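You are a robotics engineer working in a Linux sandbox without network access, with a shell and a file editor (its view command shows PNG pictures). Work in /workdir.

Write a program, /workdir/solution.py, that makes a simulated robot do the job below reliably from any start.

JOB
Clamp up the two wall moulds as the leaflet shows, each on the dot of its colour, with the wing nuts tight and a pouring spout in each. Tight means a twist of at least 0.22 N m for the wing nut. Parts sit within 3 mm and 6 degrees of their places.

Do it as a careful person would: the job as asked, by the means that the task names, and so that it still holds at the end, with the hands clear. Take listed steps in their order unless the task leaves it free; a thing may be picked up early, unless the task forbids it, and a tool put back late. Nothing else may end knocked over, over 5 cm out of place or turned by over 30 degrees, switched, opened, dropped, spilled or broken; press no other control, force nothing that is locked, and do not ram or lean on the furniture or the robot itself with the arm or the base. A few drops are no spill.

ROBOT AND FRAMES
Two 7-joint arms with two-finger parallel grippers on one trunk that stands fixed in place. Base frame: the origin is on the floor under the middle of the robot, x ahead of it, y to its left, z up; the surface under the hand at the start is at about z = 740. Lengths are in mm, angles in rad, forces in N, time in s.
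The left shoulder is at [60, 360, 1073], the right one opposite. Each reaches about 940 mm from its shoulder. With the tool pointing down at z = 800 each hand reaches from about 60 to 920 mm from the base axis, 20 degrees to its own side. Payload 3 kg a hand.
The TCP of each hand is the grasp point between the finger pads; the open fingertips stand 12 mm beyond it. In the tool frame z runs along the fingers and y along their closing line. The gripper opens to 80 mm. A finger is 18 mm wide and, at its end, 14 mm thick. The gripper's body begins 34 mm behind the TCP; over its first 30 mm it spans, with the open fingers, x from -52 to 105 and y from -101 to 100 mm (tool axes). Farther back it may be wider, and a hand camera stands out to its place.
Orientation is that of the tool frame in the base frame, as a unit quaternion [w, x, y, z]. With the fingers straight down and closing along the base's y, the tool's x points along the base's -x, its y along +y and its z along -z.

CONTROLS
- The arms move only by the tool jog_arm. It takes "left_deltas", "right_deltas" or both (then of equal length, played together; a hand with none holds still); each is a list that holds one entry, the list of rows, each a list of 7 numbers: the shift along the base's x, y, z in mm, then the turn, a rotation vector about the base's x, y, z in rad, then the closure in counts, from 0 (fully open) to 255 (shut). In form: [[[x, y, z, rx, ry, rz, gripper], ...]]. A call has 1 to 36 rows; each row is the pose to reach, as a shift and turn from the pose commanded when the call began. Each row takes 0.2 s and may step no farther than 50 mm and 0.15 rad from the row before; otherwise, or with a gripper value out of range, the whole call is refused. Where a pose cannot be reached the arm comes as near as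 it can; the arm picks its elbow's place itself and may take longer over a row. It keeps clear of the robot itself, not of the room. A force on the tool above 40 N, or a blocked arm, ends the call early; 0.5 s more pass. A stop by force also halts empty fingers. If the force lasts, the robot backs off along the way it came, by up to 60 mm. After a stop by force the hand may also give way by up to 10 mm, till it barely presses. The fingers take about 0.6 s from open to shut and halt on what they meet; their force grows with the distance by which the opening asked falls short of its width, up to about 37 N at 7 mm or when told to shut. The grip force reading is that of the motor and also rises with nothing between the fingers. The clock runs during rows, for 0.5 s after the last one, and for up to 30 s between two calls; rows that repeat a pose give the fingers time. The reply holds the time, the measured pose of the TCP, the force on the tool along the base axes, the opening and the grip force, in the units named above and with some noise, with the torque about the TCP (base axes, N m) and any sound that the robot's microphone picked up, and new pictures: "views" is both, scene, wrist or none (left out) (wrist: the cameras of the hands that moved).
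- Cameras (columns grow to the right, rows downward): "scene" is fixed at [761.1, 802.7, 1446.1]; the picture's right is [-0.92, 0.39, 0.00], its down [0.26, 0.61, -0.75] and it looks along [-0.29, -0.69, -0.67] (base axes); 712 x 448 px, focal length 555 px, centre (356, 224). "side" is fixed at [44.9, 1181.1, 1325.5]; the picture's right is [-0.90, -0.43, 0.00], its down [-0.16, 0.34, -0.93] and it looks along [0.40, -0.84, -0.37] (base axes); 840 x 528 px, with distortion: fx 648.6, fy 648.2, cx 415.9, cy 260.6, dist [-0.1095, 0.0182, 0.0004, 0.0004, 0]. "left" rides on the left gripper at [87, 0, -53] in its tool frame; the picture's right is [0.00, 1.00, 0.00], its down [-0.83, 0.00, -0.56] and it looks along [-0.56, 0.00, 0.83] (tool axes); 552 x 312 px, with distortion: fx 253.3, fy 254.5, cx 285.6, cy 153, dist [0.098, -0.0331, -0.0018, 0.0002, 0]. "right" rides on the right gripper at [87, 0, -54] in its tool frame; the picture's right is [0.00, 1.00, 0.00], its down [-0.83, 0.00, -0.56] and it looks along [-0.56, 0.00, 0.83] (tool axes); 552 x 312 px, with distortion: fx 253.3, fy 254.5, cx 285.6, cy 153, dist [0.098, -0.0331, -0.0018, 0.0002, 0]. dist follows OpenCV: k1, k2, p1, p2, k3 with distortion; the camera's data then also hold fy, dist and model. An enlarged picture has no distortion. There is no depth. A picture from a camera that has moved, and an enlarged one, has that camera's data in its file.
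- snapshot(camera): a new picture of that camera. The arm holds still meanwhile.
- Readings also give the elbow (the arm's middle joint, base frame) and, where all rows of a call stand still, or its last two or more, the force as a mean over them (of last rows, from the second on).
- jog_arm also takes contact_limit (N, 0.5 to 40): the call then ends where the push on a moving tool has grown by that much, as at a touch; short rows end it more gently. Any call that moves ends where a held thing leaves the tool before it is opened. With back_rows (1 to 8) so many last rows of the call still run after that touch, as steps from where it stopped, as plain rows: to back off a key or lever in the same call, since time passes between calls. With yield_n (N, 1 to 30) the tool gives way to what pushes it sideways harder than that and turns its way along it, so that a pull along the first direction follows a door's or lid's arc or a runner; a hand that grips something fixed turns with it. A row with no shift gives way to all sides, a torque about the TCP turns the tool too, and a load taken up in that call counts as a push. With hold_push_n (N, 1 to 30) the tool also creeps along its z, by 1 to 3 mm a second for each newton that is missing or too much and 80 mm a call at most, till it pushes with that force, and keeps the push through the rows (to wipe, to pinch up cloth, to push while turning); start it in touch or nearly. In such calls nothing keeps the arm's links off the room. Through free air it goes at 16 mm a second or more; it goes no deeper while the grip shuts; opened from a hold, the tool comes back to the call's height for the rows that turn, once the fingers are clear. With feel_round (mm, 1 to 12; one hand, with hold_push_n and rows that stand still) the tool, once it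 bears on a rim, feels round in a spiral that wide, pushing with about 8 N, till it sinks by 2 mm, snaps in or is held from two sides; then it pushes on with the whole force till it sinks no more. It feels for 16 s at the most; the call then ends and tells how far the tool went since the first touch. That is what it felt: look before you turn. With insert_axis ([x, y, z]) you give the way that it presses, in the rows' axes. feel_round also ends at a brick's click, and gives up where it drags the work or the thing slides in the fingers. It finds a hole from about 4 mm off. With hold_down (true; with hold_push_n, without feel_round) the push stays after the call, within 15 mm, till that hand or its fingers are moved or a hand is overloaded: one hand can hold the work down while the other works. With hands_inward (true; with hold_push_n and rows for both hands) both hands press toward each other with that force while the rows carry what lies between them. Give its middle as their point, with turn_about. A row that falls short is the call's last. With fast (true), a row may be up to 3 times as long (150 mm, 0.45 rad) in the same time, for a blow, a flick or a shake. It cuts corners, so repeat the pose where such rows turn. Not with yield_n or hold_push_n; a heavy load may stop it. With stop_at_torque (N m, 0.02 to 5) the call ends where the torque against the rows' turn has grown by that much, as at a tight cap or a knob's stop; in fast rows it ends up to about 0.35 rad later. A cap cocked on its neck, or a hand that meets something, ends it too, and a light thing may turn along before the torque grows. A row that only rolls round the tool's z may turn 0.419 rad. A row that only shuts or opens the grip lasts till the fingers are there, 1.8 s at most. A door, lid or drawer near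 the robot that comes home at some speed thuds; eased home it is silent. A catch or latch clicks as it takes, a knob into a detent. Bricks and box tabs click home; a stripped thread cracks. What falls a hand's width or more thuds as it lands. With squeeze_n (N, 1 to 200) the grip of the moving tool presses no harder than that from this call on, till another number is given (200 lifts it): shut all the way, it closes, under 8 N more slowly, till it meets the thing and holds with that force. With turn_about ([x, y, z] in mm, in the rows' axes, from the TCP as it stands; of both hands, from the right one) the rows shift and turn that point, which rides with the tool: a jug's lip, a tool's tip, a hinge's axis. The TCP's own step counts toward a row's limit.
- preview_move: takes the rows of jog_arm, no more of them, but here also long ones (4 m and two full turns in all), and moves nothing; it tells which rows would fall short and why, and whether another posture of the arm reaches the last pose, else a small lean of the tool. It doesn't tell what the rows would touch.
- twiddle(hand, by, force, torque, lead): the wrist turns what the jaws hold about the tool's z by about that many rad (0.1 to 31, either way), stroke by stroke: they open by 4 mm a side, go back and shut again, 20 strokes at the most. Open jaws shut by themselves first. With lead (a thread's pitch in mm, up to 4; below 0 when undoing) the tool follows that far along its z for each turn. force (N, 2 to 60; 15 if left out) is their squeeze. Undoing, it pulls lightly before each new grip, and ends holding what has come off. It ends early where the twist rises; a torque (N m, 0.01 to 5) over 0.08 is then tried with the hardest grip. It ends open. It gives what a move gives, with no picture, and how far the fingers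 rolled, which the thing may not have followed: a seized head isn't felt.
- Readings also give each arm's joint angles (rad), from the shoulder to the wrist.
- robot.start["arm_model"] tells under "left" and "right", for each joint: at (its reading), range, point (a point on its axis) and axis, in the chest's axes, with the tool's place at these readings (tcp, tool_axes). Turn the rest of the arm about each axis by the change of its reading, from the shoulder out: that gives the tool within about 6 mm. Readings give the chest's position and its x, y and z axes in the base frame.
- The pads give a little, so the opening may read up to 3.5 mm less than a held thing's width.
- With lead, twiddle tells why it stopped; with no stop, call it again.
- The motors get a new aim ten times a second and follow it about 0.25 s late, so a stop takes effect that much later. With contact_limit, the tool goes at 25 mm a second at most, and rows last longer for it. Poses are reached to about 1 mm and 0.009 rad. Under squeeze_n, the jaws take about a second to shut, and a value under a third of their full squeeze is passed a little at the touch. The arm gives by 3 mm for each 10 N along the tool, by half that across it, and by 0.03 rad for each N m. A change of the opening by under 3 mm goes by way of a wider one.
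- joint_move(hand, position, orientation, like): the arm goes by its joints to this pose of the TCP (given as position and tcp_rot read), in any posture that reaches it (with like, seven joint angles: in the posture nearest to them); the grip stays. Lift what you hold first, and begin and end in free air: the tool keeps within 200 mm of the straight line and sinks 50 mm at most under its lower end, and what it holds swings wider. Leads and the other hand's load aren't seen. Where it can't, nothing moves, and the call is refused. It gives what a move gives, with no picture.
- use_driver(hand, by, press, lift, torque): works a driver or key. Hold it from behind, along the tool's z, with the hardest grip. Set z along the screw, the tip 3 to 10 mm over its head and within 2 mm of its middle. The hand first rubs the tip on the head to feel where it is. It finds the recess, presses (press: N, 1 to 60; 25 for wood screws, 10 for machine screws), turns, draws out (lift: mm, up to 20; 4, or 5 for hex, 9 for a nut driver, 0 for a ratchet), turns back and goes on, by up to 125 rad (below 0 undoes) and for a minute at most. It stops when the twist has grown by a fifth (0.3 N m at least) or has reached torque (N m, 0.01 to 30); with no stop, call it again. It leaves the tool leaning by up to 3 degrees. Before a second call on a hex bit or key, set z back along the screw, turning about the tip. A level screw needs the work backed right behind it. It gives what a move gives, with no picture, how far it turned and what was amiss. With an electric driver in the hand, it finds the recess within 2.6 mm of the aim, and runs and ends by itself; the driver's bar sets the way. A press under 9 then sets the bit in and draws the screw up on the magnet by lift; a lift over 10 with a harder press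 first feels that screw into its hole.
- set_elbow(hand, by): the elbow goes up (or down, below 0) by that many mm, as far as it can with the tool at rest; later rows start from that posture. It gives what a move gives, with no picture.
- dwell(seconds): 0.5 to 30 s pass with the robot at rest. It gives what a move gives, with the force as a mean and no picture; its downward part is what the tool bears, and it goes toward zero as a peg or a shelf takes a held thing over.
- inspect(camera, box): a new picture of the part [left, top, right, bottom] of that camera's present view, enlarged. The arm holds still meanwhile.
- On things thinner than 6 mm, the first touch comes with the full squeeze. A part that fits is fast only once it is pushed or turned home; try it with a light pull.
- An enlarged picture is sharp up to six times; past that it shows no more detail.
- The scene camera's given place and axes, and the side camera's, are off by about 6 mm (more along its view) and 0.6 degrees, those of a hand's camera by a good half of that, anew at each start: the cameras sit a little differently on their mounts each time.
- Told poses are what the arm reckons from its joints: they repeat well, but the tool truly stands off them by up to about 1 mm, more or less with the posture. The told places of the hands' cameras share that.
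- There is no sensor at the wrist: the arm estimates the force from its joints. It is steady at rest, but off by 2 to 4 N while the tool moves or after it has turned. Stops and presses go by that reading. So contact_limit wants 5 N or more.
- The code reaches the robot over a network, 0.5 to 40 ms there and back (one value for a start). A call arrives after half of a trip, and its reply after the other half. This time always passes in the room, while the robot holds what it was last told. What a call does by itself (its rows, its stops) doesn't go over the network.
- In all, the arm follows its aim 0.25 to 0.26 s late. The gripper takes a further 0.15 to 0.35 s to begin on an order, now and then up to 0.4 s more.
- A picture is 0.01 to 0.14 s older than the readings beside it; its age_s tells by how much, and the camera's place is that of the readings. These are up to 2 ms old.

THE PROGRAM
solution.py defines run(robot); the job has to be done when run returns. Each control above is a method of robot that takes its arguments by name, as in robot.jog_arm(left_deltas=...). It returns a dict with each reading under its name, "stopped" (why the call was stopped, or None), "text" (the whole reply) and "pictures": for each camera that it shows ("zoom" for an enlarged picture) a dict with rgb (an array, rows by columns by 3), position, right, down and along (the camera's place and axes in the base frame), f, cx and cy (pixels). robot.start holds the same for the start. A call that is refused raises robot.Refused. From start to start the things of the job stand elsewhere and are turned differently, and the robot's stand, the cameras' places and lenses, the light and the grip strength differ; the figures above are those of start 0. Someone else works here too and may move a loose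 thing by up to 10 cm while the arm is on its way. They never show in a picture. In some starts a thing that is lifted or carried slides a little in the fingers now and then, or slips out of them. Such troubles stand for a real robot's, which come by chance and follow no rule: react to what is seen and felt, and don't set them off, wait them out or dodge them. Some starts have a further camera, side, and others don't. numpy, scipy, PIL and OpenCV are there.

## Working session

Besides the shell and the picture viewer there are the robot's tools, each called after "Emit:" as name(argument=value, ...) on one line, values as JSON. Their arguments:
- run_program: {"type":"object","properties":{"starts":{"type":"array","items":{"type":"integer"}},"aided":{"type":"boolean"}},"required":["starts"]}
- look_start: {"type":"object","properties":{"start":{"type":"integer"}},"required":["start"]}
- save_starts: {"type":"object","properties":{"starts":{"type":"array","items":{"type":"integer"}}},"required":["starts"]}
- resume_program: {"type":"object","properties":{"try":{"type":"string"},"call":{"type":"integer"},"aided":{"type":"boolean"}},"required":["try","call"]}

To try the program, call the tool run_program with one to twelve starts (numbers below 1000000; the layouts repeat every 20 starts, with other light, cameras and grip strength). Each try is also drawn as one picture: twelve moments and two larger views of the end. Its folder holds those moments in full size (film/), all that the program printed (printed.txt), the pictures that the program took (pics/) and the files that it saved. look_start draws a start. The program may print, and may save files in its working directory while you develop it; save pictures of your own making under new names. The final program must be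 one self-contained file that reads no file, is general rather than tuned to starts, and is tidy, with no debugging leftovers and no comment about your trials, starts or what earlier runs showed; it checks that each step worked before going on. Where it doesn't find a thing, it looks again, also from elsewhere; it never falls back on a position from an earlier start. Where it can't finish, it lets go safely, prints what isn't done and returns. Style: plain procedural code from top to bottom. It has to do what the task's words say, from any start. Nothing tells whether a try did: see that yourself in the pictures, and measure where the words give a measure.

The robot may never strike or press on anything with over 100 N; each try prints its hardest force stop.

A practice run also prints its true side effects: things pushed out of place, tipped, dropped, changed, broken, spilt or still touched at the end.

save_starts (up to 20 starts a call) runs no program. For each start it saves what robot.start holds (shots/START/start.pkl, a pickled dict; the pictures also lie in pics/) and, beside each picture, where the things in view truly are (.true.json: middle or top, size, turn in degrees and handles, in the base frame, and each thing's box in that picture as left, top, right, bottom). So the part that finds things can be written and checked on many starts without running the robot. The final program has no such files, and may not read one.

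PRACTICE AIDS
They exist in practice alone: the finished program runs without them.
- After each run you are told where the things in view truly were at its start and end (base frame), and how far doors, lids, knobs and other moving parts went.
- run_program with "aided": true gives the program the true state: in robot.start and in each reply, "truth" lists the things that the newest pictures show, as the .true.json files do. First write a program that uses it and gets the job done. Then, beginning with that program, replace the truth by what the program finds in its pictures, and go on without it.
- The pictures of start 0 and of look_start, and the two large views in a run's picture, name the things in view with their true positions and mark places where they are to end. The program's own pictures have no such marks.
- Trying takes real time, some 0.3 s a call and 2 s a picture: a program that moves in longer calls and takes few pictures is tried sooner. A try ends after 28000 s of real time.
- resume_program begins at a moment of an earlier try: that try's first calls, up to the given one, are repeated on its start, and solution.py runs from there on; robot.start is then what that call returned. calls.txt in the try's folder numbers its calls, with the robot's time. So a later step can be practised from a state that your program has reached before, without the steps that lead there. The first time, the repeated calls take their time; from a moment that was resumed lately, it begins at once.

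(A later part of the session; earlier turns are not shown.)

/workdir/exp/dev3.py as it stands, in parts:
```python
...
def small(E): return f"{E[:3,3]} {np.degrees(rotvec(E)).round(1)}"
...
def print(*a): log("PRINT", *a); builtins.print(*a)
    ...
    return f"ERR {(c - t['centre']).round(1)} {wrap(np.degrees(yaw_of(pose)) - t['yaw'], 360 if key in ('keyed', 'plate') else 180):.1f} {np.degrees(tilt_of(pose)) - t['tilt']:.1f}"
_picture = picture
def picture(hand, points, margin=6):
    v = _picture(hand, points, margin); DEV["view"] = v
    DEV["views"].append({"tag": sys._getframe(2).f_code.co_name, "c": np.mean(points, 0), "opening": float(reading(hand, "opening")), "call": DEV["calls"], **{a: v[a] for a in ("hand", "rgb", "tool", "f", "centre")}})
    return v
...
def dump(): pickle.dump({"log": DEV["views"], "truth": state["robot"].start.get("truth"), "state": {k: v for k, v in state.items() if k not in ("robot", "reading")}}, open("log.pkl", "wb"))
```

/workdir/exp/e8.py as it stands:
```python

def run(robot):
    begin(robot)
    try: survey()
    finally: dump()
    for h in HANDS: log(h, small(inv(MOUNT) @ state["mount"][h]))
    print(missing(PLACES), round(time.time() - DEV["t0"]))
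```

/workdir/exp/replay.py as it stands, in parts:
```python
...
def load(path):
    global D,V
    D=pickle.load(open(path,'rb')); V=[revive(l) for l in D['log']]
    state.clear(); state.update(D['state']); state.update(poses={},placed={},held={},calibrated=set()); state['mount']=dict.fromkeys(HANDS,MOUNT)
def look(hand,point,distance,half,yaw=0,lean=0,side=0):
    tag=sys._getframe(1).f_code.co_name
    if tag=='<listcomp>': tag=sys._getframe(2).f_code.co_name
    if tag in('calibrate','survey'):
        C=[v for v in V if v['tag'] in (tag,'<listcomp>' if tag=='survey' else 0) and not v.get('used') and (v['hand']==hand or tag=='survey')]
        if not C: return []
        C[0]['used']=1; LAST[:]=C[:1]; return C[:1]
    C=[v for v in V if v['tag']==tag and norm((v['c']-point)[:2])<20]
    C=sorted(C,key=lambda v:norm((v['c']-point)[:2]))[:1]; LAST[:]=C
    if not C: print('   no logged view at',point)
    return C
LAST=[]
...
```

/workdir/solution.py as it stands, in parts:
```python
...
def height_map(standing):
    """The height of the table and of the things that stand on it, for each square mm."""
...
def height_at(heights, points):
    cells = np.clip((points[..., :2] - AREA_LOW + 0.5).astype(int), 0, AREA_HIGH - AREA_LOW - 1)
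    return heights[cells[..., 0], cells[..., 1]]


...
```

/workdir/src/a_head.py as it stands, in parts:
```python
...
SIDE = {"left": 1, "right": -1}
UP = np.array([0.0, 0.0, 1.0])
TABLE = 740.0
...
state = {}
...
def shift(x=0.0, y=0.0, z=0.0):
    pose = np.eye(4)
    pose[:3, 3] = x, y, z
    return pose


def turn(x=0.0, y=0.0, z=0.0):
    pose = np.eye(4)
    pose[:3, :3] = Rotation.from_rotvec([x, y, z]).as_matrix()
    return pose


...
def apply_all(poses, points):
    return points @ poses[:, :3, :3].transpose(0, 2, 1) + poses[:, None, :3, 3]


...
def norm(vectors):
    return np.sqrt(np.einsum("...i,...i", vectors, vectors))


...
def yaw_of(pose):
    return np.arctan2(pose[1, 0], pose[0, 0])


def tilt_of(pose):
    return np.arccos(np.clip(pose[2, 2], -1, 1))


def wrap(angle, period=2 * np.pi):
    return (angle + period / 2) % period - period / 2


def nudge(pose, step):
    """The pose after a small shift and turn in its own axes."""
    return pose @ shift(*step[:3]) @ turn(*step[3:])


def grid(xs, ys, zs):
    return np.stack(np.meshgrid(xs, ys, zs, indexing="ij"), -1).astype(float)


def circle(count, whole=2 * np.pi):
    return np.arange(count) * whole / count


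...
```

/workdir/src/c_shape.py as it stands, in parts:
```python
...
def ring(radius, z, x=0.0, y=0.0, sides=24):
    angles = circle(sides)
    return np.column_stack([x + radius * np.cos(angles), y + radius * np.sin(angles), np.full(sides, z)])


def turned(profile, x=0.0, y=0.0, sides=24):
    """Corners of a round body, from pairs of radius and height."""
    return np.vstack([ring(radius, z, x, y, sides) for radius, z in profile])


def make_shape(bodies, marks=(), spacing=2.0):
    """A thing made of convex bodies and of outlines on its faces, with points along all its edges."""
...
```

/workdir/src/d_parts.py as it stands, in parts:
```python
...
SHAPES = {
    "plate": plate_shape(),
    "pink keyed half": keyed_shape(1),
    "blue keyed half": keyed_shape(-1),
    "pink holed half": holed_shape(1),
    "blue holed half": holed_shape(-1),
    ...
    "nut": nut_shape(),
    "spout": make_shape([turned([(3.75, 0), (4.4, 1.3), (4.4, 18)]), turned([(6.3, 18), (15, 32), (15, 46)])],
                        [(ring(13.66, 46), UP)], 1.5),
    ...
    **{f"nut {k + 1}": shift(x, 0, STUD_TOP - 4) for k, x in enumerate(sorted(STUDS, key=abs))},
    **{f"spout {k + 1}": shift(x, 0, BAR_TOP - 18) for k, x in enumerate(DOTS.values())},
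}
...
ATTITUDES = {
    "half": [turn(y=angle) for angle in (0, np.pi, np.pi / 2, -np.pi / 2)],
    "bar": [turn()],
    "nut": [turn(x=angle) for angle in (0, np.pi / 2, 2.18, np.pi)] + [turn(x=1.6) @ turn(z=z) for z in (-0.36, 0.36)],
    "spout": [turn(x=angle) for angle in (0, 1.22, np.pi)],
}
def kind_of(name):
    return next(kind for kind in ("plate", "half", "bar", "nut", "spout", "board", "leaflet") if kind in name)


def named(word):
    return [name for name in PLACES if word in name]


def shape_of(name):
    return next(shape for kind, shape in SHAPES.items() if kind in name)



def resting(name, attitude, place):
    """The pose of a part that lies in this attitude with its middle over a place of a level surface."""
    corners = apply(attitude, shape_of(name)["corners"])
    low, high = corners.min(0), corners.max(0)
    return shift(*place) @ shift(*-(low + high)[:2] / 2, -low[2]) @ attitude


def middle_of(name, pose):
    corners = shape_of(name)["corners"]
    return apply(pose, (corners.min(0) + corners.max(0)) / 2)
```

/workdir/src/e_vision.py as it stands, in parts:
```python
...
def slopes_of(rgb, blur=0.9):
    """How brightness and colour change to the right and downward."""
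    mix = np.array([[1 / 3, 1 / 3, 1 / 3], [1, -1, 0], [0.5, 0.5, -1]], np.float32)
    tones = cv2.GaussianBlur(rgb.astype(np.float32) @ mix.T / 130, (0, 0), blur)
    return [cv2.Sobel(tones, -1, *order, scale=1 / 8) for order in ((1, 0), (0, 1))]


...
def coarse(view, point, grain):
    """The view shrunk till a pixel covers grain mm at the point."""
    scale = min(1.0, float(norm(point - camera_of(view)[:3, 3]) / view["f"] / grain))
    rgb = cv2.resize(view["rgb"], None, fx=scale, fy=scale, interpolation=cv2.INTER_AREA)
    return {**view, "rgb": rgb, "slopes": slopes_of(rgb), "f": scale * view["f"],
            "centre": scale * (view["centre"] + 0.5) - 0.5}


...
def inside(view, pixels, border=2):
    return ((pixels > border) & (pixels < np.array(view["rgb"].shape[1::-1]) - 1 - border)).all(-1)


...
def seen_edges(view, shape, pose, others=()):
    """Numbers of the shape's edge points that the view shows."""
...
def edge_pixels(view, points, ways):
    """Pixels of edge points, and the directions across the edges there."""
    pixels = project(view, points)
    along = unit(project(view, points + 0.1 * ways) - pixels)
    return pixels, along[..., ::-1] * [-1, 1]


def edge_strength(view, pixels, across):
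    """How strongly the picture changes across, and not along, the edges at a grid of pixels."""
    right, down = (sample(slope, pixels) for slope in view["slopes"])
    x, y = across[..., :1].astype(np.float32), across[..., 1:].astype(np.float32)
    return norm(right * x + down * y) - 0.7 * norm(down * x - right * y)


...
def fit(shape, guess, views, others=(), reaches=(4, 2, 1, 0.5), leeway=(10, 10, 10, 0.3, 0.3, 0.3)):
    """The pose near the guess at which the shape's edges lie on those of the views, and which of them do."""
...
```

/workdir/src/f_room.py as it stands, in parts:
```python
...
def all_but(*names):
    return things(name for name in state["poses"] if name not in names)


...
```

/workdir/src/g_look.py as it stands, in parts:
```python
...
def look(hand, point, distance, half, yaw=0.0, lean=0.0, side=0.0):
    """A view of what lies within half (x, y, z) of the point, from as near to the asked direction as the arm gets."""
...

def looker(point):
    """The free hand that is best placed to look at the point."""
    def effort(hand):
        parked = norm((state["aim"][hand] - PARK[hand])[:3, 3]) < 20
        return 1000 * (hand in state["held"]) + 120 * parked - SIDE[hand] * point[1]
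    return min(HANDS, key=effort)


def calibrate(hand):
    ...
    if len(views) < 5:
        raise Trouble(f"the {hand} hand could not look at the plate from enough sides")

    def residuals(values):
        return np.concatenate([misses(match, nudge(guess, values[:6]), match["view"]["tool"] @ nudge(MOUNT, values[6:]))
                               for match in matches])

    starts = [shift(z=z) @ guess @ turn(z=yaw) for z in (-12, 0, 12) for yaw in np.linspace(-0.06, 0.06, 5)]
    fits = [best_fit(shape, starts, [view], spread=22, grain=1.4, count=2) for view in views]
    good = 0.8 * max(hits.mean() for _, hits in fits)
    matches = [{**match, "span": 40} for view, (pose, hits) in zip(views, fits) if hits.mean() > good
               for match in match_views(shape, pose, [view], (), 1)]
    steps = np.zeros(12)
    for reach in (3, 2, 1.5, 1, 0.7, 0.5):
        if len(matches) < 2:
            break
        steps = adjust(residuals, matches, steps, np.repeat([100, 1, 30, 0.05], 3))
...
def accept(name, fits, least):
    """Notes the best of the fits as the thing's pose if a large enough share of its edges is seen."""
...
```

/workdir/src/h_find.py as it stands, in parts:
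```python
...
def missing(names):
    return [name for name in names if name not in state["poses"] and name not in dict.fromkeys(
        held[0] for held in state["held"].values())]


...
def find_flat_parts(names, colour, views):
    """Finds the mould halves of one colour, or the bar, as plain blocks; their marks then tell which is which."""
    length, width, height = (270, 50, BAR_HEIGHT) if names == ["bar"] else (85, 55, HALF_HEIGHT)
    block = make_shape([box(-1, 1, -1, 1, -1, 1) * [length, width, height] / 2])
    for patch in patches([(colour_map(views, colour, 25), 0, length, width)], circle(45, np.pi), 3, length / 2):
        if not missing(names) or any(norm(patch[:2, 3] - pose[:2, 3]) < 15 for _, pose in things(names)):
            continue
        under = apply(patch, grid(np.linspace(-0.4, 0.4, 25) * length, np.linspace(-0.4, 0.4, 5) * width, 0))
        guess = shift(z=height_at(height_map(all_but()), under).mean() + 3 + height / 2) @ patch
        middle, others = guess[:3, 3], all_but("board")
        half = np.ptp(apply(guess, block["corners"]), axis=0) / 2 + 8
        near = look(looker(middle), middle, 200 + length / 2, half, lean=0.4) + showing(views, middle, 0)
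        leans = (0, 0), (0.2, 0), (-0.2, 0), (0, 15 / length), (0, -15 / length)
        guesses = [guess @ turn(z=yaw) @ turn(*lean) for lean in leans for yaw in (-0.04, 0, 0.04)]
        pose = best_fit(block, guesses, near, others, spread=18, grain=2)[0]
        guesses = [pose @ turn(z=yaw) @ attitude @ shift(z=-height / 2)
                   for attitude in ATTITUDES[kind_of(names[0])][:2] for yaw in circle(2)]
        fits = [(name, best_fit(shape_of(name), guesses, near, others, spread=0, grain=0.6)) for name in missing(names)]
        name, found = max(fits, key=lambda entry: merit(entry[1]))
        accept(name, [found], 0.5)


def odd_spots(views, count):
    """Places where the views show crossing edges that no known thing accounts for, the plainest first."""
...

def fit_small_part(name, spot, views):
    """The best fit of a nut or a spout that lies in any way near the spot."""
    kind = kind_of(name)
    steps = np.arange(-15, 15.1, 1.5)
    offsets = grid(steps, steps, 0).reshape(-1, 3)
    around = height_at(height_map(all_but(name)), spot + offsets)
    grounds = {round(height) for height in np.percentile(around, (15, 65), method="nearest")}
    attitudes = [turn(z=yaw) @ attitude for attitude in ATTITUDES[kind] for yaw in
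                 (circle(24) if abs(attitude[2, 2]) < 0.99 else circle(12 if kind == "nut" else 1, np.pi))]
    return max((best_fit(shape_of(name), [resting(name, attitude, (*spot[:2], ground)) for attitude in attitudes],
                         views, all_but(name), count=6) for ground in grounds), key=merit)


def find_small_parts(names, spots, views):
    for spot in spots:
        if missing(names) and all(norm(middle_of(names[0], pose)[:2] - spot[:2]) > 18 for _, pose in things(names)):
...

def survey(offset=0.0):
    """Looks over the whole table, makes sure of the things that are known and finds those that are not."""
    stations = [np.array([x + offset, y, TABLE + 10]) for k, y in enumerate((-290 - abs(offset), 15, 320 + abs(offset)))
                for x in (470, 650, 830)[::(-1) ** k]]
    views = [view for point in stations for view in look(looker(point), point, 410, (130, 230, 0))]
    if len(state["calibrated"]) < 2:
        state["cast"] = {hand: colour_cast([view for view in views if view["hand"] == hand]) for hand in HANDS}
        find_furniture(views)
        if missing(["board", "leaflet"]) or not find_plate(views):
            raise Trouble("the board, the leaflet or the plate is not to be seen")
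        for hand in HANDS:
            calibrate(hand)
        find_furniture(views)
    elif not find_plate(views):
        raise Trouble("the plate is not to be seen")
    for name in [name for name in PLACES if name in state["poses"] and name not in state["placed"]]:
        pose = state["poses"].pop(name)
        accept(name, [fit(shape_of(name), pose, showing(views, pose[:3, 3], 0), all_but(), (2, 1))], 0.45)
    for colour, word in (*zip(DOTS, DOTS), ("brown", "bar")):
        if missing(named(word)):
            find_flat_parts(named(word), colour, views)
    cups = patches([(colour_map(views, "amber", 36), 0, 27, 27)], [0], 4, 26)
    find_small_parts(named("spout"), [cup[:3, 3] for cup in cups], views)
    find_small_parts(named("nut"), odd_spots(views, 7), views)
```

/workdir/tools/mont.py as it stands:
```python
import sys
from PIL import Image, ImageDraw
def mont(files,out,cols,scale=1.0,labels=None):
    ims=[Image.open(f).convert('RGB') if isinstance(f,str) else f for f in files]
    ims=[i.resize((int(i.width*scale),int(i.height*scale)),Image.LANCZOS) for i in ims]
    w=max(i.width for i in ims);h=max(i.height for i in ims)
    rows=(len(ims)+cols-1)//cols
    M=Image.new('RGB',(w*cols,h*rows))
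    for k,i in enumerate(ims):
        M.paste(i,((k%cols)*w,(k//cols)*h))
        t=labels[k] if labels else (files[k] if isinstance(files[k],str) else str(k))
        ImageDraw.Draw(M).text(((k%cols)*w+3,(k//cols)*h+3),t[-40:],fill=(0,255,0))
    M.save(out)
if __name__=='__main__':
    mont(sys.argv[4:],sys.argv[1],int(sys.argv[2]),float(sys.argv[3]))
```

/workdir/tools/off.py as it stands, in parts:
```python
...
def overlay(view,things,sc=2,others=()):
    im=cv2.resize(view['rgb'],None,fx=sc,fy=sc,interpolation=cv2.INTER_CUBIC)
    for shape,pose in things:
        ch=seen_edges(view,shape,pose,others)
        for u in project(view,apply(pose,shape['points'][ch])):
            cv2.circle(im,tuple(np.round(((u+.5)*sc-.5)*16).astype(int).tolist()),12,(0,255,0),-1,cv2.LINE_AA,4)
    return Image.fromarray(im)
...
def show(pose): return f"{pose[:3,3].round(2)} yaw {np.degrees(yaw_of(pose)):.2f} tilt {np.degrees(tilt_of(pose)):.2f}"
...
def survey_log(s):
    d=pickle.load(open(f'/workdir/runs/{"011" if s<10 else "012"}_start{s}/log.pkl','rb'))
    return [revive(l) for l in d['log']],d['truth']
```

```bash
cd /workdir && cat > exp/small1.py <<'EOF'
exec(open('/workdir/tools/off.py').read())
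import time,os
if not os.path.exists('/tmp/small.pkl'):
    out=[]
    for s in range(20):
        V,T=survey_log(s)
        for t in T:
            if ('nut' in t['name'] or 'spout' in t['name']) and 'tilt' in t:
                C=[v for v in V if v['c'] is not None and norm((v['c']-t['centre'])[:2])<6 and v['f']>450]
                if C: out.append((s,t,{k:x for k,x in C[0].items() if k not in('slopes','near')}))
    pickle.dump(out,open('/tmp/small.pkl','wb'))
data=pickle.load(open('/tmp/small.pkl','rb'))
exec(open(sys.argv[1]).read()) if len(sys.argv)>1 else 0
t0=time.time(); Q={'nut':[],'spout':[]}; ims=[]
for s,t,v in data:
    v={**v,'slopes':slopes_of(v['rgb']),'near':[]}
    name=kind='nut' if 'nut' in t['name'] else 'spout'
    spot=np.array(t['centre']); ground=t['foot_top_z'][0]
    attitudes = [turn(z=yaw) @ attitude for attitude in ATTITUDES[kind] for yaw in (circle(24) if abs(attitude[2, 2]) < 0.99 else circle(12 if kind == "nut" else 1, np.pi))]
    p,h=best_fit(shape_of(name),[resting(name,a,(*spot[:2],ground)) for a in attitudes],[v],count=6)
    et=np.degrees(tilt_of(p))-t['tilt']; ey=wrap(np.degrees(yaw_of(p))-t['yaw'],180)*(kind=='nut')*(t['tilt']<20)
    Q[kind].append(h.mean())
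    if abs(et)>8 or abs(ey)>4 or h.mean()<0.6: print(s,name,t['tilt'],round(et,1),round(ey,1),h.mean().round(2)); ims.append(overlay(v,[(shape_of(name),p)],1))
for k in Q: print(k,len(Q[k]),np.percentile(Q[k],[0,10,25,50,75]).round(2))
print(time.time()-t0)
if ims: mont([i.crop((150,40,400,280)) for i in ims[:24]],'view/a.png',8,1)
EOF
cat > /tmp/v1.py <<'EOF'
def edge_scores(view, shape, poses, others):
    chosen = seen_edges(view, shape, poses[len(poses) // 2], others)
    chosen = chosen[::len(chosen) // 200 + 1]
    if len(chosen) < 12:
        return np.zeros(len(poses))
    pixels, across = edge_pixels(view, apply_all(poses, shape["points"][chosen]), shape["ways"][chosen] @ poses[:, :3, :3].transpose(0, 2, 1))
    strength = np.maximum(edge_strength(view, pixels, across), 0) * inside(view, pixels)
    return (strength / (strength + 0.04)).mean(1)

def best_fit(shape, guesses, views, others=(), spread=15.0, grain=1.0, count=4, **options):
    view = coarse(views[0], guesses[0][:3, 3], grain)
    steps = np.arange(-spread, spread + 0.1, 1.5 * grain)
    shifts = np.array([shift(*offset) for offset in grid(steps, steps, 0).reshape(-1, 3)])
    scores = np.array([edge_scores(view, shape, shifts @ guess, others) for guess in guesses])
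    starts = [shifts[scores[k].argmax()] @ guesses[k] for k in np.argsort(-scores.max(1))[:count]]
    middle = shape["corners"].mean(0); radius = norm(shape["corners"] - middle).max()
    chance = np.random.default_rng(0)
    for size in np.geomspace(grain, 0.3, 5):
        view = coarse(views[0], guesses[0][:3, 3], size)
        jolts = np.array([nudge(shift(*middle), step) @ shift(*-middle) for step in chance.normal(0, 0.7 * size, (150, 6)) / np.repeat([1, radius], 3)])
        jolts[75] = np.eye(4)
        starts = [start @ jolts[edge_scores(view, shape, start @ jolts, others).argmax()] for start in starts]
    fits = [fit(shape, start, views[:1], others, (1.5,1,1,0.6), **options) for start in starts]
    pose, hits = max(fits, key=merit)
    return fit(shape, pose, views, others, (3, 2, 1, 0.6), **options)[0] if len(views) > 1 else pose, hits
EOF
cat > /tmp/v2.py <<'EOF'
_bf=best_fit
def best_fit(shape, guesses, views, others=(), **k):
    best=_bf(shape,guesses,views,others,**k)
    middle = shape["corners"].mean(0); radius = norm(shape["corners"] - middle).max()
    for step in np.random.default_rng(0).normal(0, 1, (12, 6)) / np.repeat([1, radius], 3):
        best=max(best,fit(shape,best[0]@nudge(shift(*middle), step) @ shift(*-middle),views[:1],others,(1.2,1,0.6)),key=merit)
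    return best
EOF
python exp/small1.py; (python exp/small1.py /tmp/v2.py > /tmp/o2 &  python exp/small1.py /tmp/v1.py; wait; echo; cat /tmp/o2)
```

```text
0 spout 0 1.8 0.0 0.32
2 nut 0 175.5 -0.0 0.88
4 spout 0 0.2 0.0 0.35
4 nut 90 -1.6 0.0 0.53
6 nut 0 7.0 5.2 0.43
7 spout 70 -0.4 -0.0 0.56
7 nut 0 3.1 -3.3 0.56
12 nut 0 165.4 4.0 0.7
13 nut 0 168.3 5.5 0.7
14 nut 0 167.1 -5.1 0.73
15 spout 0 1.6 -0.0 0.38
16 spout 0 5.6 -0.0 0.41
17 nut 0 177.5 65.5 0.42
18 nut 0 179.9 -35.8 0.55
nut 60 [0.42 0.68 0.73 0.76 0.8 ]
spout 40 [0.32 0.55 0.93 0.97 0.98]
78.36922121047974
2 nut 0 175.5 -0.0 0.87
4 nut 90 4.5 0.0 0.58
7 spout 70 -0.5 -0.0 0.57
17 nut 0 171.6 66.7 0.36
18 nut 0 85.0 -86.4 0.57
nut 60 [0.36 0.7  0.74 0.78 0.81]
spout 40 [0.57 0.88 0.96 0.97 0.98]
151.04463839530945

0 spout 0 6.0 0.0 0.43
2 nut 0 175.7 -0.1 0.89
6 nut 0 8.8 7.0 0.47
7 spout 70 -0.5 -0.0 0.57
12 nut 0 162.8 3.1 0.71
13 nut 0 165.6 5.1 0.72
14 nut 0 167.1 -5.1 0.73
15 spout 0 8.8 -0.0 0.9
16 spout 0 5.9 -0.0 0.55
17 nut 0 177.5 65.5 0.42
18 nut 0 179.9 -35.7 0.57
nut 60 [0.42 0.71 0.73 0.77 0.81]
spout 40 [0.43 0.7  0.94 0.97 0.99]
107.39999485015869
```

```bash
cd /workdir && sed -i 's/^for s,t,v in data:/for s,t,v in [d for d in data if d[0] in eval(os.environ.get("S","range(20)"))]:/' exp/small1.py && S="(2,4,7,17,18)" python exp/small1.py /tmp/v1.py
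```

```text
2 nut 0 175.5 -0.0 0.87
4 nut 90 4.5 0.0 0.58
7 spout 70 -0.5 -0.0 0.57
17 nut 0 171.6 66.7 0.36
18 nut 0 85.0 -86.4 0.57
nut 15 [0.36 0.58 0.72 0.75 0.8 ]
spout 10 [0.57 0.85 0.91 0.98 0.99]
33.75673866271973
```

View /workdir/view/a.png

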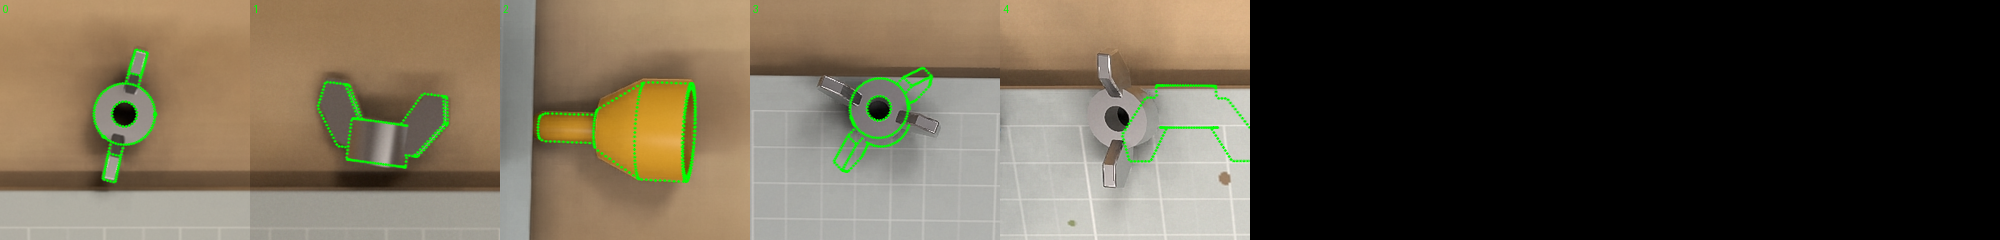

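```bash
cd /workdir && cat > exp/m6.py <<'EOF'
exec(open('/workdir/tools/off.py').read())
exec(open('/tmp/v1.py').read())
data=pickle.load(open('/tmp/small.pkl','rb'))
ims=[]
for s,t,v in data:
    if 'spout' in t['name'] and t['tilt']>30:
        v={**v,'slopes':slopes_of(v['rgb']),'near':[]}
        p,h=best_fit(SHAPES['spout'],[resting('spout',turn(z=y)@ATTITUDES['spout'][1],(*t['centre'][:2],t['foot_top_z'][0])) for y in circle(24)],[v])
        par=np.array([4.4,18,6.3,32,15.]); 
        def mk(par): return make_shape([turned([(3.75, 0), (par[0], 1.3), (par[0], par[1])]), turned([(par[2], par[1]), (par[4], par[3]), (15, 46)])],[(ring(13.66, 46), UP)], 1.5)
        best=h.mean(); rng=np.random.default_rng(0)
        for k in range(250):
            q=par+rng.normal(0,1,5)*[.1,.4,.3,.7,.15]; pp,hh=fit(mk(q),p,[v],(),(1.2,1,.6))
            if hh.mean()>=best: best,par,p=hh.mean(),q,pp
        print(s,par,best,show(p),t); ims.append(overlay(v,[(mk(par),p)],2))
mont(ims,'view/a.png',2,.8)
EOF
python exp/m6.py
```

```text
3 [ 4.447 16.824  7.86  32.141 15.205] 0.8508064516129032 [655.97 269.01 746.34] yaw -17.22 tilt 69.77 {'name': 'pouring spout', 'centre': [647.0, 250.0, 763.0], 'size': [30.0, 29.0, 46.0], 'yaw': 173.0, 'tilt': 70, 'foot_top_z': [736.0, 790.0]}
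7 [ 4.38  19.718  6.832 31.419 14.967] 0.7934782608695652 [656.92 371.47 747.78] yaw -176.54 tilt 69.83 {'name': 'pouring spout', 'centre': [654.0, 398.0, 752.0], 'size': [30.0, 29.0, 46.0], 'yaw': 48.0, 'tilt': 70, 'foot_top_z': [726.0, 777.0]}
```

View /workdir/view/a.png

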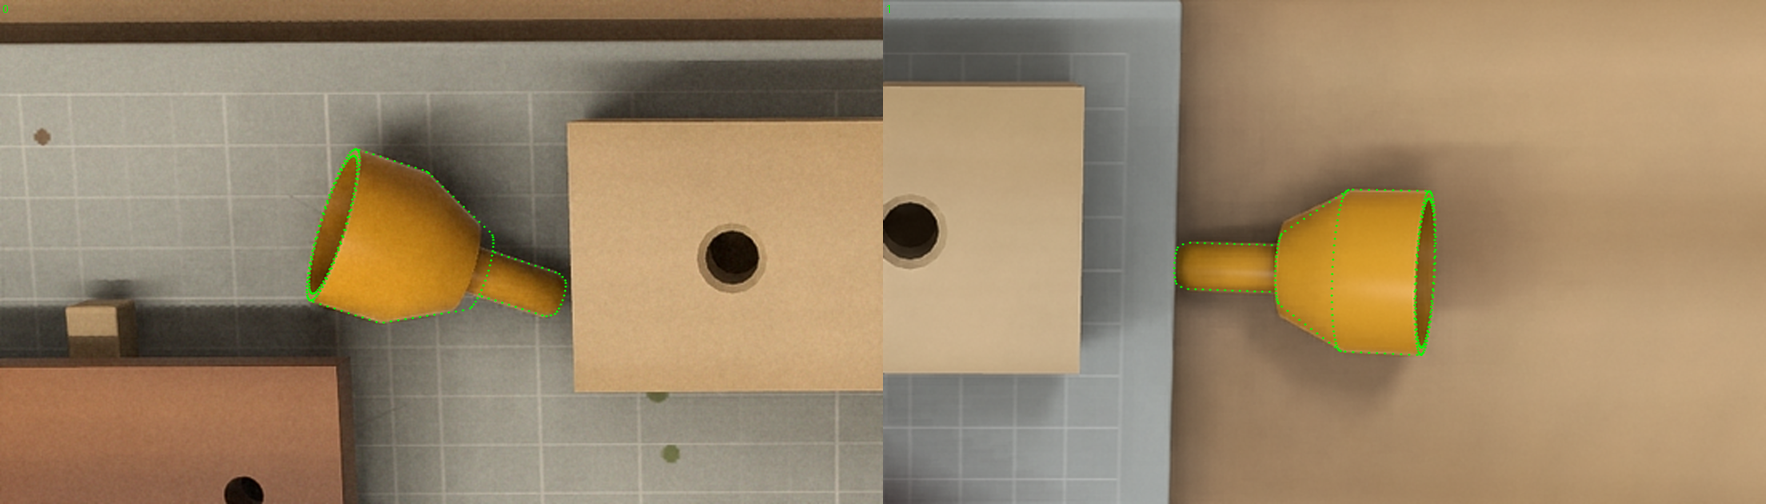

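```bash
cd /workdir && python - <<'EOF'
p='src/d_parts.py'; s=open(p).read()
s=s.replace("(4.4, 18)]), turned([(6.3, 18),","(4.4, 20)]), turned([(9, 20),").replace("BAR_TOP - 18)","BAR_TOP - 20)"); open(p,'w').write(s)
p='src/e_vision.py'; s=open(p).read()
s=s[:s.index("def best_fit")]+'''def edge_scores(view, shape, poses, others):
    """How well the picture bears out the shape's edges at each of some poses that lie close together."""
    chosen = seen_edges(view, shape, poses[len(poses) // 2], others)
    chosen = chosen[::len(chosen) // 160 + 1]
    if len(chosen) < 12:
        return np.zeros(len(poses))
    ways = shape["ways"][chosen] @ poses[:, :3, :3].transpose(0, 2, 1)
    pixels, across = edge_pixels(view, apply_all(poses, shape["points"][chosen]), ways)
    strength = np.maximum(edge_strength(view, pixels, across), 0) * inside(view, pixels)
    return (strength / (strength + 0.04)).mean(1)


def best_fit(shape, groups, views, others=(), spread=15.0, grain=1.0, **options):
    """The best fit from the likeliest guesses of each group, each shifted on the level by up to spread mm."""
    def rough_views(size):
        return [coarse(view, groups[0][0][:3, 3], size) for view in views]

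    def likeliest(poses):
        scores = sum(edge_scores(view, shape, poses, others) for view in rough)
        return poses[scores.argmax()], scores.max()

    steps = np.linspace(-spread, spread, 2 * int(spread / 1.5 / grain) + 1)
    shifts = np.array([shift(*offset) for offset in grid(steps, steps, 0).reshape(-1, 3)])
    rough = rough_views(grain)
    starts = [pose for guesses in groups for pose, _ in
              sorted((likeliest(shifts @ guess) for guess in guesses), key=lambda entry: -entry[1])[:2]]
    middle, chance = shape["corners"].mean(0), np.random.default_rng(0)
    for size in np.geomspace(grain, 0.35, 5):
        rough = rough_views(size)
        steps = chance.normal(0, 0.7 * size, (100, 6)) / np.repeat([1, norm(shape["corners"] - middle).max()], 3)
        jolts = np.array([nudge(shift(*middle), step) @ shift(*-middle) for step in (np.zeros(6), *steps)])
        ranked = sorted((likeliest(start @ jolts) for start in starts), key=lambda entry: -entry[1])
        starts = [pose for pose, _ in ranked[:max(3, 2 * len(ranked) // 3)]]
    return max((fit(shape, start, views, others, (1.5 * grain, grain, 1, 0.6), **options) for start in starts), key=merit)
'''
open(p,'w').write(s)
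p='src/g_look.py'; s=open(p).read()
s=s.replace("best_fit(shape, starts, [view], spread=22, grain=1.4, count=2)","best_fit(shape, [starts], [view], spread=22, grain=1.4)")
s=s.replace('''def looker(''','''def look_twice(point, distance, half):
    hand = looker(point)
    return [view for side in (0.3, -0.3) for view in look(hand, point, distance, half, lean=0.35, side=side * SIDE[hand])]


def looker(''')
open(p,'w').write(s)
p='src/h_find.py'; s=open(p).read()
old=s[s.index("        near = look(looker(middle), middle, 200 + length"):s.index("        name, found = max(fits")]
new='''        near = look_twice(middle, 200 + length / 2, half)
        if not near:
            continue
        leans = (0, 0), (0.2, 0), (-0.2, 0), (0, 15 / length), (0, -15 / length)
        groups = [[guess @ turn(z=yaw) @ turn(*lean) for yaw in (-0.04, 0, 0.04)] for lean in leans]
        pose = fit(block, best_fit(block, groups, near[:1], others, 18, 2)[0], near, others, (6, 4, 3, 2, 1))[0]
        guesses = [pose @ turn(z=yaw) @ attitude @ shift(z=-height / 2)
                   for attitude in ATTITUDES[kind_of(names[0])][:2] for yaw in circle(2)]
        fits = [(name, fit(shape_of(name), guess, near, others, (1.5, 1, 1))) for name in missing(names) for guess in guesses]
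'''
s=s.replace(old,new)
old=s[s.index("    attitudes = [turn(z=yaw) @ attitude for attitude in ATTITUDES[kind]"):s.index("def survey")]
new='''    groups = [[turn(z=yaw) @ attitude for yaw in
               (circle(24) if abs(attitude[2, 2]) < 0.99 else circle(12 if kind == "nut" else 1, np.pi))]
              for attitude in ATTITUDES[kind]]
    groups = [[resting(name, attitude, (*spot[:2], ground)) for attitude in group for ground in grounds] for group in groups]
    return best_fit(shape_of(name), groups, views, all_but(name))


def find_small_parts(names, spots):
    for spot in spots:
        known = [middle_of(name, state["poses"][name]) for name in named("nut") + named("spout") if name in state["poses"]]
        if missing(names) and all(norm((middle - spot)[:2]) > 18 for middle in known):
            near = look_twice(spot + (TABLE + 25) * UP, 220, (35, 35, 25))
            name = missing(names)[0]
            accept(name, [fit_small_part(name, spot, near)] if near else [], 0.48)


'''
s=s.replace(old,new).replace("for cup in cups], views)","for cup in cups])").replace("odd_spots(views, 7), views)","odd_spots(views, 7))")
open(p,'w').write(s)
p='exp/small1.py'; s=open(p).read()
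s=s.replace('''attitudes = [turn(z=yaw) @ attitude for attitude in ATTITUDES[kind] for yaw in (circle(24) if abs(attitude[2, 2]) < 0.99 else circle(12 if kind == "nut" else 1, np.pi))]''','''groups = [[turn(z=yaw) @ attitude for yaw in (circle(24) if abs(attitude[2, 2]) < 0.99 else circle(12 if kind == "nut" else 1, np.pi))] for attitude in ATTITUDES[kind]]''').replace("[resting(name,a,(*spot[:2],ground)) for a in attitudes],[v],count=6)","[[resting(name,a,(*spot[:2],ground)) for a in g] for g in groups],[v])")
open(p,'w').write(s)
EOF
(S="range(10)" python exp/small1.py > /tmp/o1 & S="range(10,20)" python exp/small1.py; wait; cat /tmp/o1)
```

```text
17 nut 0 94.2 5.3 0.27
18 spout 0 8.2 -0.0 0.99
nut 30 [0.27 0.73 0.75 0.78 0.81]
spout 20 [0.94 0.94 0.96 0.98 0.98]
88.2504026889801
0 nut 0 1.1 1.2 0.56
2 nut 0 175.5 -0.0 0.88
4 nut 90 -3.0 0.0 0.59
6 nut 0 5.5 1.1 0.59
nut 30 [0.56 0.69 0.73 0.75 0.8 ]
spout 20 [0.88 0.93 0.94 0.95 0.97]
98.52411270141602
```

```bash
cd /workdir && python - <<'EOF'
p='src/h_find.py'; s=open(p).read()
old=s[s.index("def fit_small_part"):s.index("def find_small_parts")]
new='''def fit_small_part(name, spot, views):
    """Fits of a nut or a spout near the spot, for the ways in which it may lie."""
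    steps = np.arange(-15, 16, 2)
    around = height_at(height_map(all_but(name)), spot + grid(steps, steps, 0))
    grounds = {round(height) for height in np.percentile(around, (15, 65), method="nearest")}
    fits = []
    for attitude in ATTITUDES[kind_of(name)]:
        yaws = circle(24) if abs(attitude[2, 2]) < 0.99 else circle(12 if "nut" in name else 1, np.pi)
        groups = [[resting(name, turn(z=yaw) @ attitude, (*spot[:2], ground)) for yaw in yaws] for ground in grounds]
        if views and all(hits.mean() < 0.66 for _, hits in fits):
            fits.append(best_fit(shape_of(name), groups, views, all_but(name)))
    return fits


'''
s=s.replace(old,new).replace("[fit_small_part(name, spot, near)] if near else []","fit_small_part(name, spot, near)")
open(p,'w').write(s)
p='exp/dev3.py'; s=open(p).read()
s=s.replace('''"tag": sys._getframe(2).f_code.co_name,''','''"tag": next(n for n in (sys._getframe(k).f_code.co_name for k in range(2, 9)) if n not in ("look", "look_twice", "<listcomp>", "<genexpr>", "picture")),''')
open(p,'w').write(s)
EOF
cat src/*.py exp/dev3.py exp/e8.py > solution.py; python exp/replay.py 014 19 | tail -12
```

```text
   no logged view at [504. 268. 765.]
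   no logged view at [ 660. -192.  765.]
   no logged view at [ 660. -192.  765.]
   no logged view at [564. 184. 765.]
   no logged view at [564. 184. 765.]
   no logged view at [456.  32. 765.]
   no logged view at [456.  32. 765.]
   no logged view at [508. -76. 765.]
   no logged view at [508. -76. 765.]
   no logged view at [ 524. -232.  765.]
   no logged view at [ 524. -232.  765.]
missing ['pink keyed half', 'blue keyed half', 'pink holed half', 'blue holed half', 'bar', 'nut 1', 'nut 2', 'nut 3', 'spout 1', 'spout 2']Traceback (most recent call last):
  File "/workdir/exp/replay.py", line 39, in <module>
    mont(IMS,'view/a.png',5,.7)
    ~~~~^^^^^^^^^^^^^^^^^^^^^^^
  File "/workdir/tools/mont.py", line 6, in mont
    w=max(i.width for i in ims);h=max(i.height for i in ims)
ValueError: max() iterable argument is empty
```

```bash
cd /workdir && python - <<'EOF'
p='exp/replay.py'; s=open(p).read()
s=s.replace('''    tag=sys._getframe(1).f_code.co_name
    if tag=='<listcomp>': tag=sys._getframe(2).f_code.co_name
''','''    f=sys._getframe(1)
    while f.f_code.co_name in ('<listcomp>','look_twice'): f=f.f_back
    tag=f.f_code.co_name
''').replace('''    C=sorted(C,key=lambda v:norm((v['c']-point)[:2]))[:1]; LAST[:]=C''','''    k=int(side*SIDE[hand]<0); C=sorted(C,key=lambda v:norm((v['c']-point)[:2]).round(1))[k:k+1]; LAST[:]=C or LAST''')
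open(p,'w').write(s)
p='exp/dev3.py'; s=open(p).read()
s=s.replace('''next(n for n in (sys._getframe(k).f_code.co_name for k in range(2, 9)) if n not in ("look", "look_twice", "<listcomp>", "<genexpr>", "picture"))''','caller()')
s=s.replace("_picture = picture",'''def caller():
    f = sys._getframe(2)
    while f.f_code.co_name in ("look", "look_twice", "<listcomp>", "<genexpr>"): f = f.f_back
    return f.f_code.co_name
_picture = picture''')
open(p,'w').write(s)
EOF
cat src/*.py exp/dev3.py exp/e8.py > solution.py; python exp/replay.py 014 19 | grep -v "no logged" | tail -11
```

```text
 15.1 accept pink keyed half [645.48 400.55 746.09] yaw -39.41 tilt 9.50 q 0.67/371 ERR [-0.8 -0.6 -1.6] -0.4 0.5
 15.5 accept pink holed half [501.26 264.34 739.61] yaw -17.66 tilt 0.27 q 0.99/212 ERR [-0.7 -0.6 -0.4] 0.3 0.3
 16.5 accept blue keyed half [ 568.65 -234.2   749.09] yaw -28.20 tilt 0.51 q 0.86/359 ERR [ 0.5 -0.2 -1.4] -0.2 0.5
 17.0 accept blue holed half [552.02 -92.18 749.68] yaw 13.20 tilt 12.58 q 1.00/166 ERR [ 0.1 -0.2 -0.5] 0.2 -0.4
 17.9 accept bar [514.17  28.3  748.62] yaw -4.38 tilt 3.83 q 0.99/334 ERR [-0.2  0.3  0.6] -0.4 -0.2
 18.4 accept spout 1 [504.94 107.53 740.82] yaw -4.28 tilt 0.03 q 0.99/388 ERR [-1.1 -0.5  0.8] -68.3 0.0
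 18.5 accept spout 2 [785.78 347.54 751.56] yaw -5.28 tilt 0.08 q 0.97/194 ERR [-1.2 -0.4  0.6] -24.3 0.1
 19.4 accept nut 1 [ 760.17 -272.16  750.44] yaw 106.07 tilt 0.11 q 0.78/236 ERR [ 0.2 -0.1 -0.6] 0.1 0.1
 19.8 accept nut 2 [ 658.21 -190.08  751.14] yaw 91.88 tilt 2.99 q 0.72/243 ERR [-0.3 -0.3  0.1] 0.9 3.0
 20.5 accept nut 3 [562.96 183.77 752.11] yaw 71.05 tilt 0.89 q 0.81/263 ERR [-1.2 -0.1  1.1] 0.0 0.9
missing []
```

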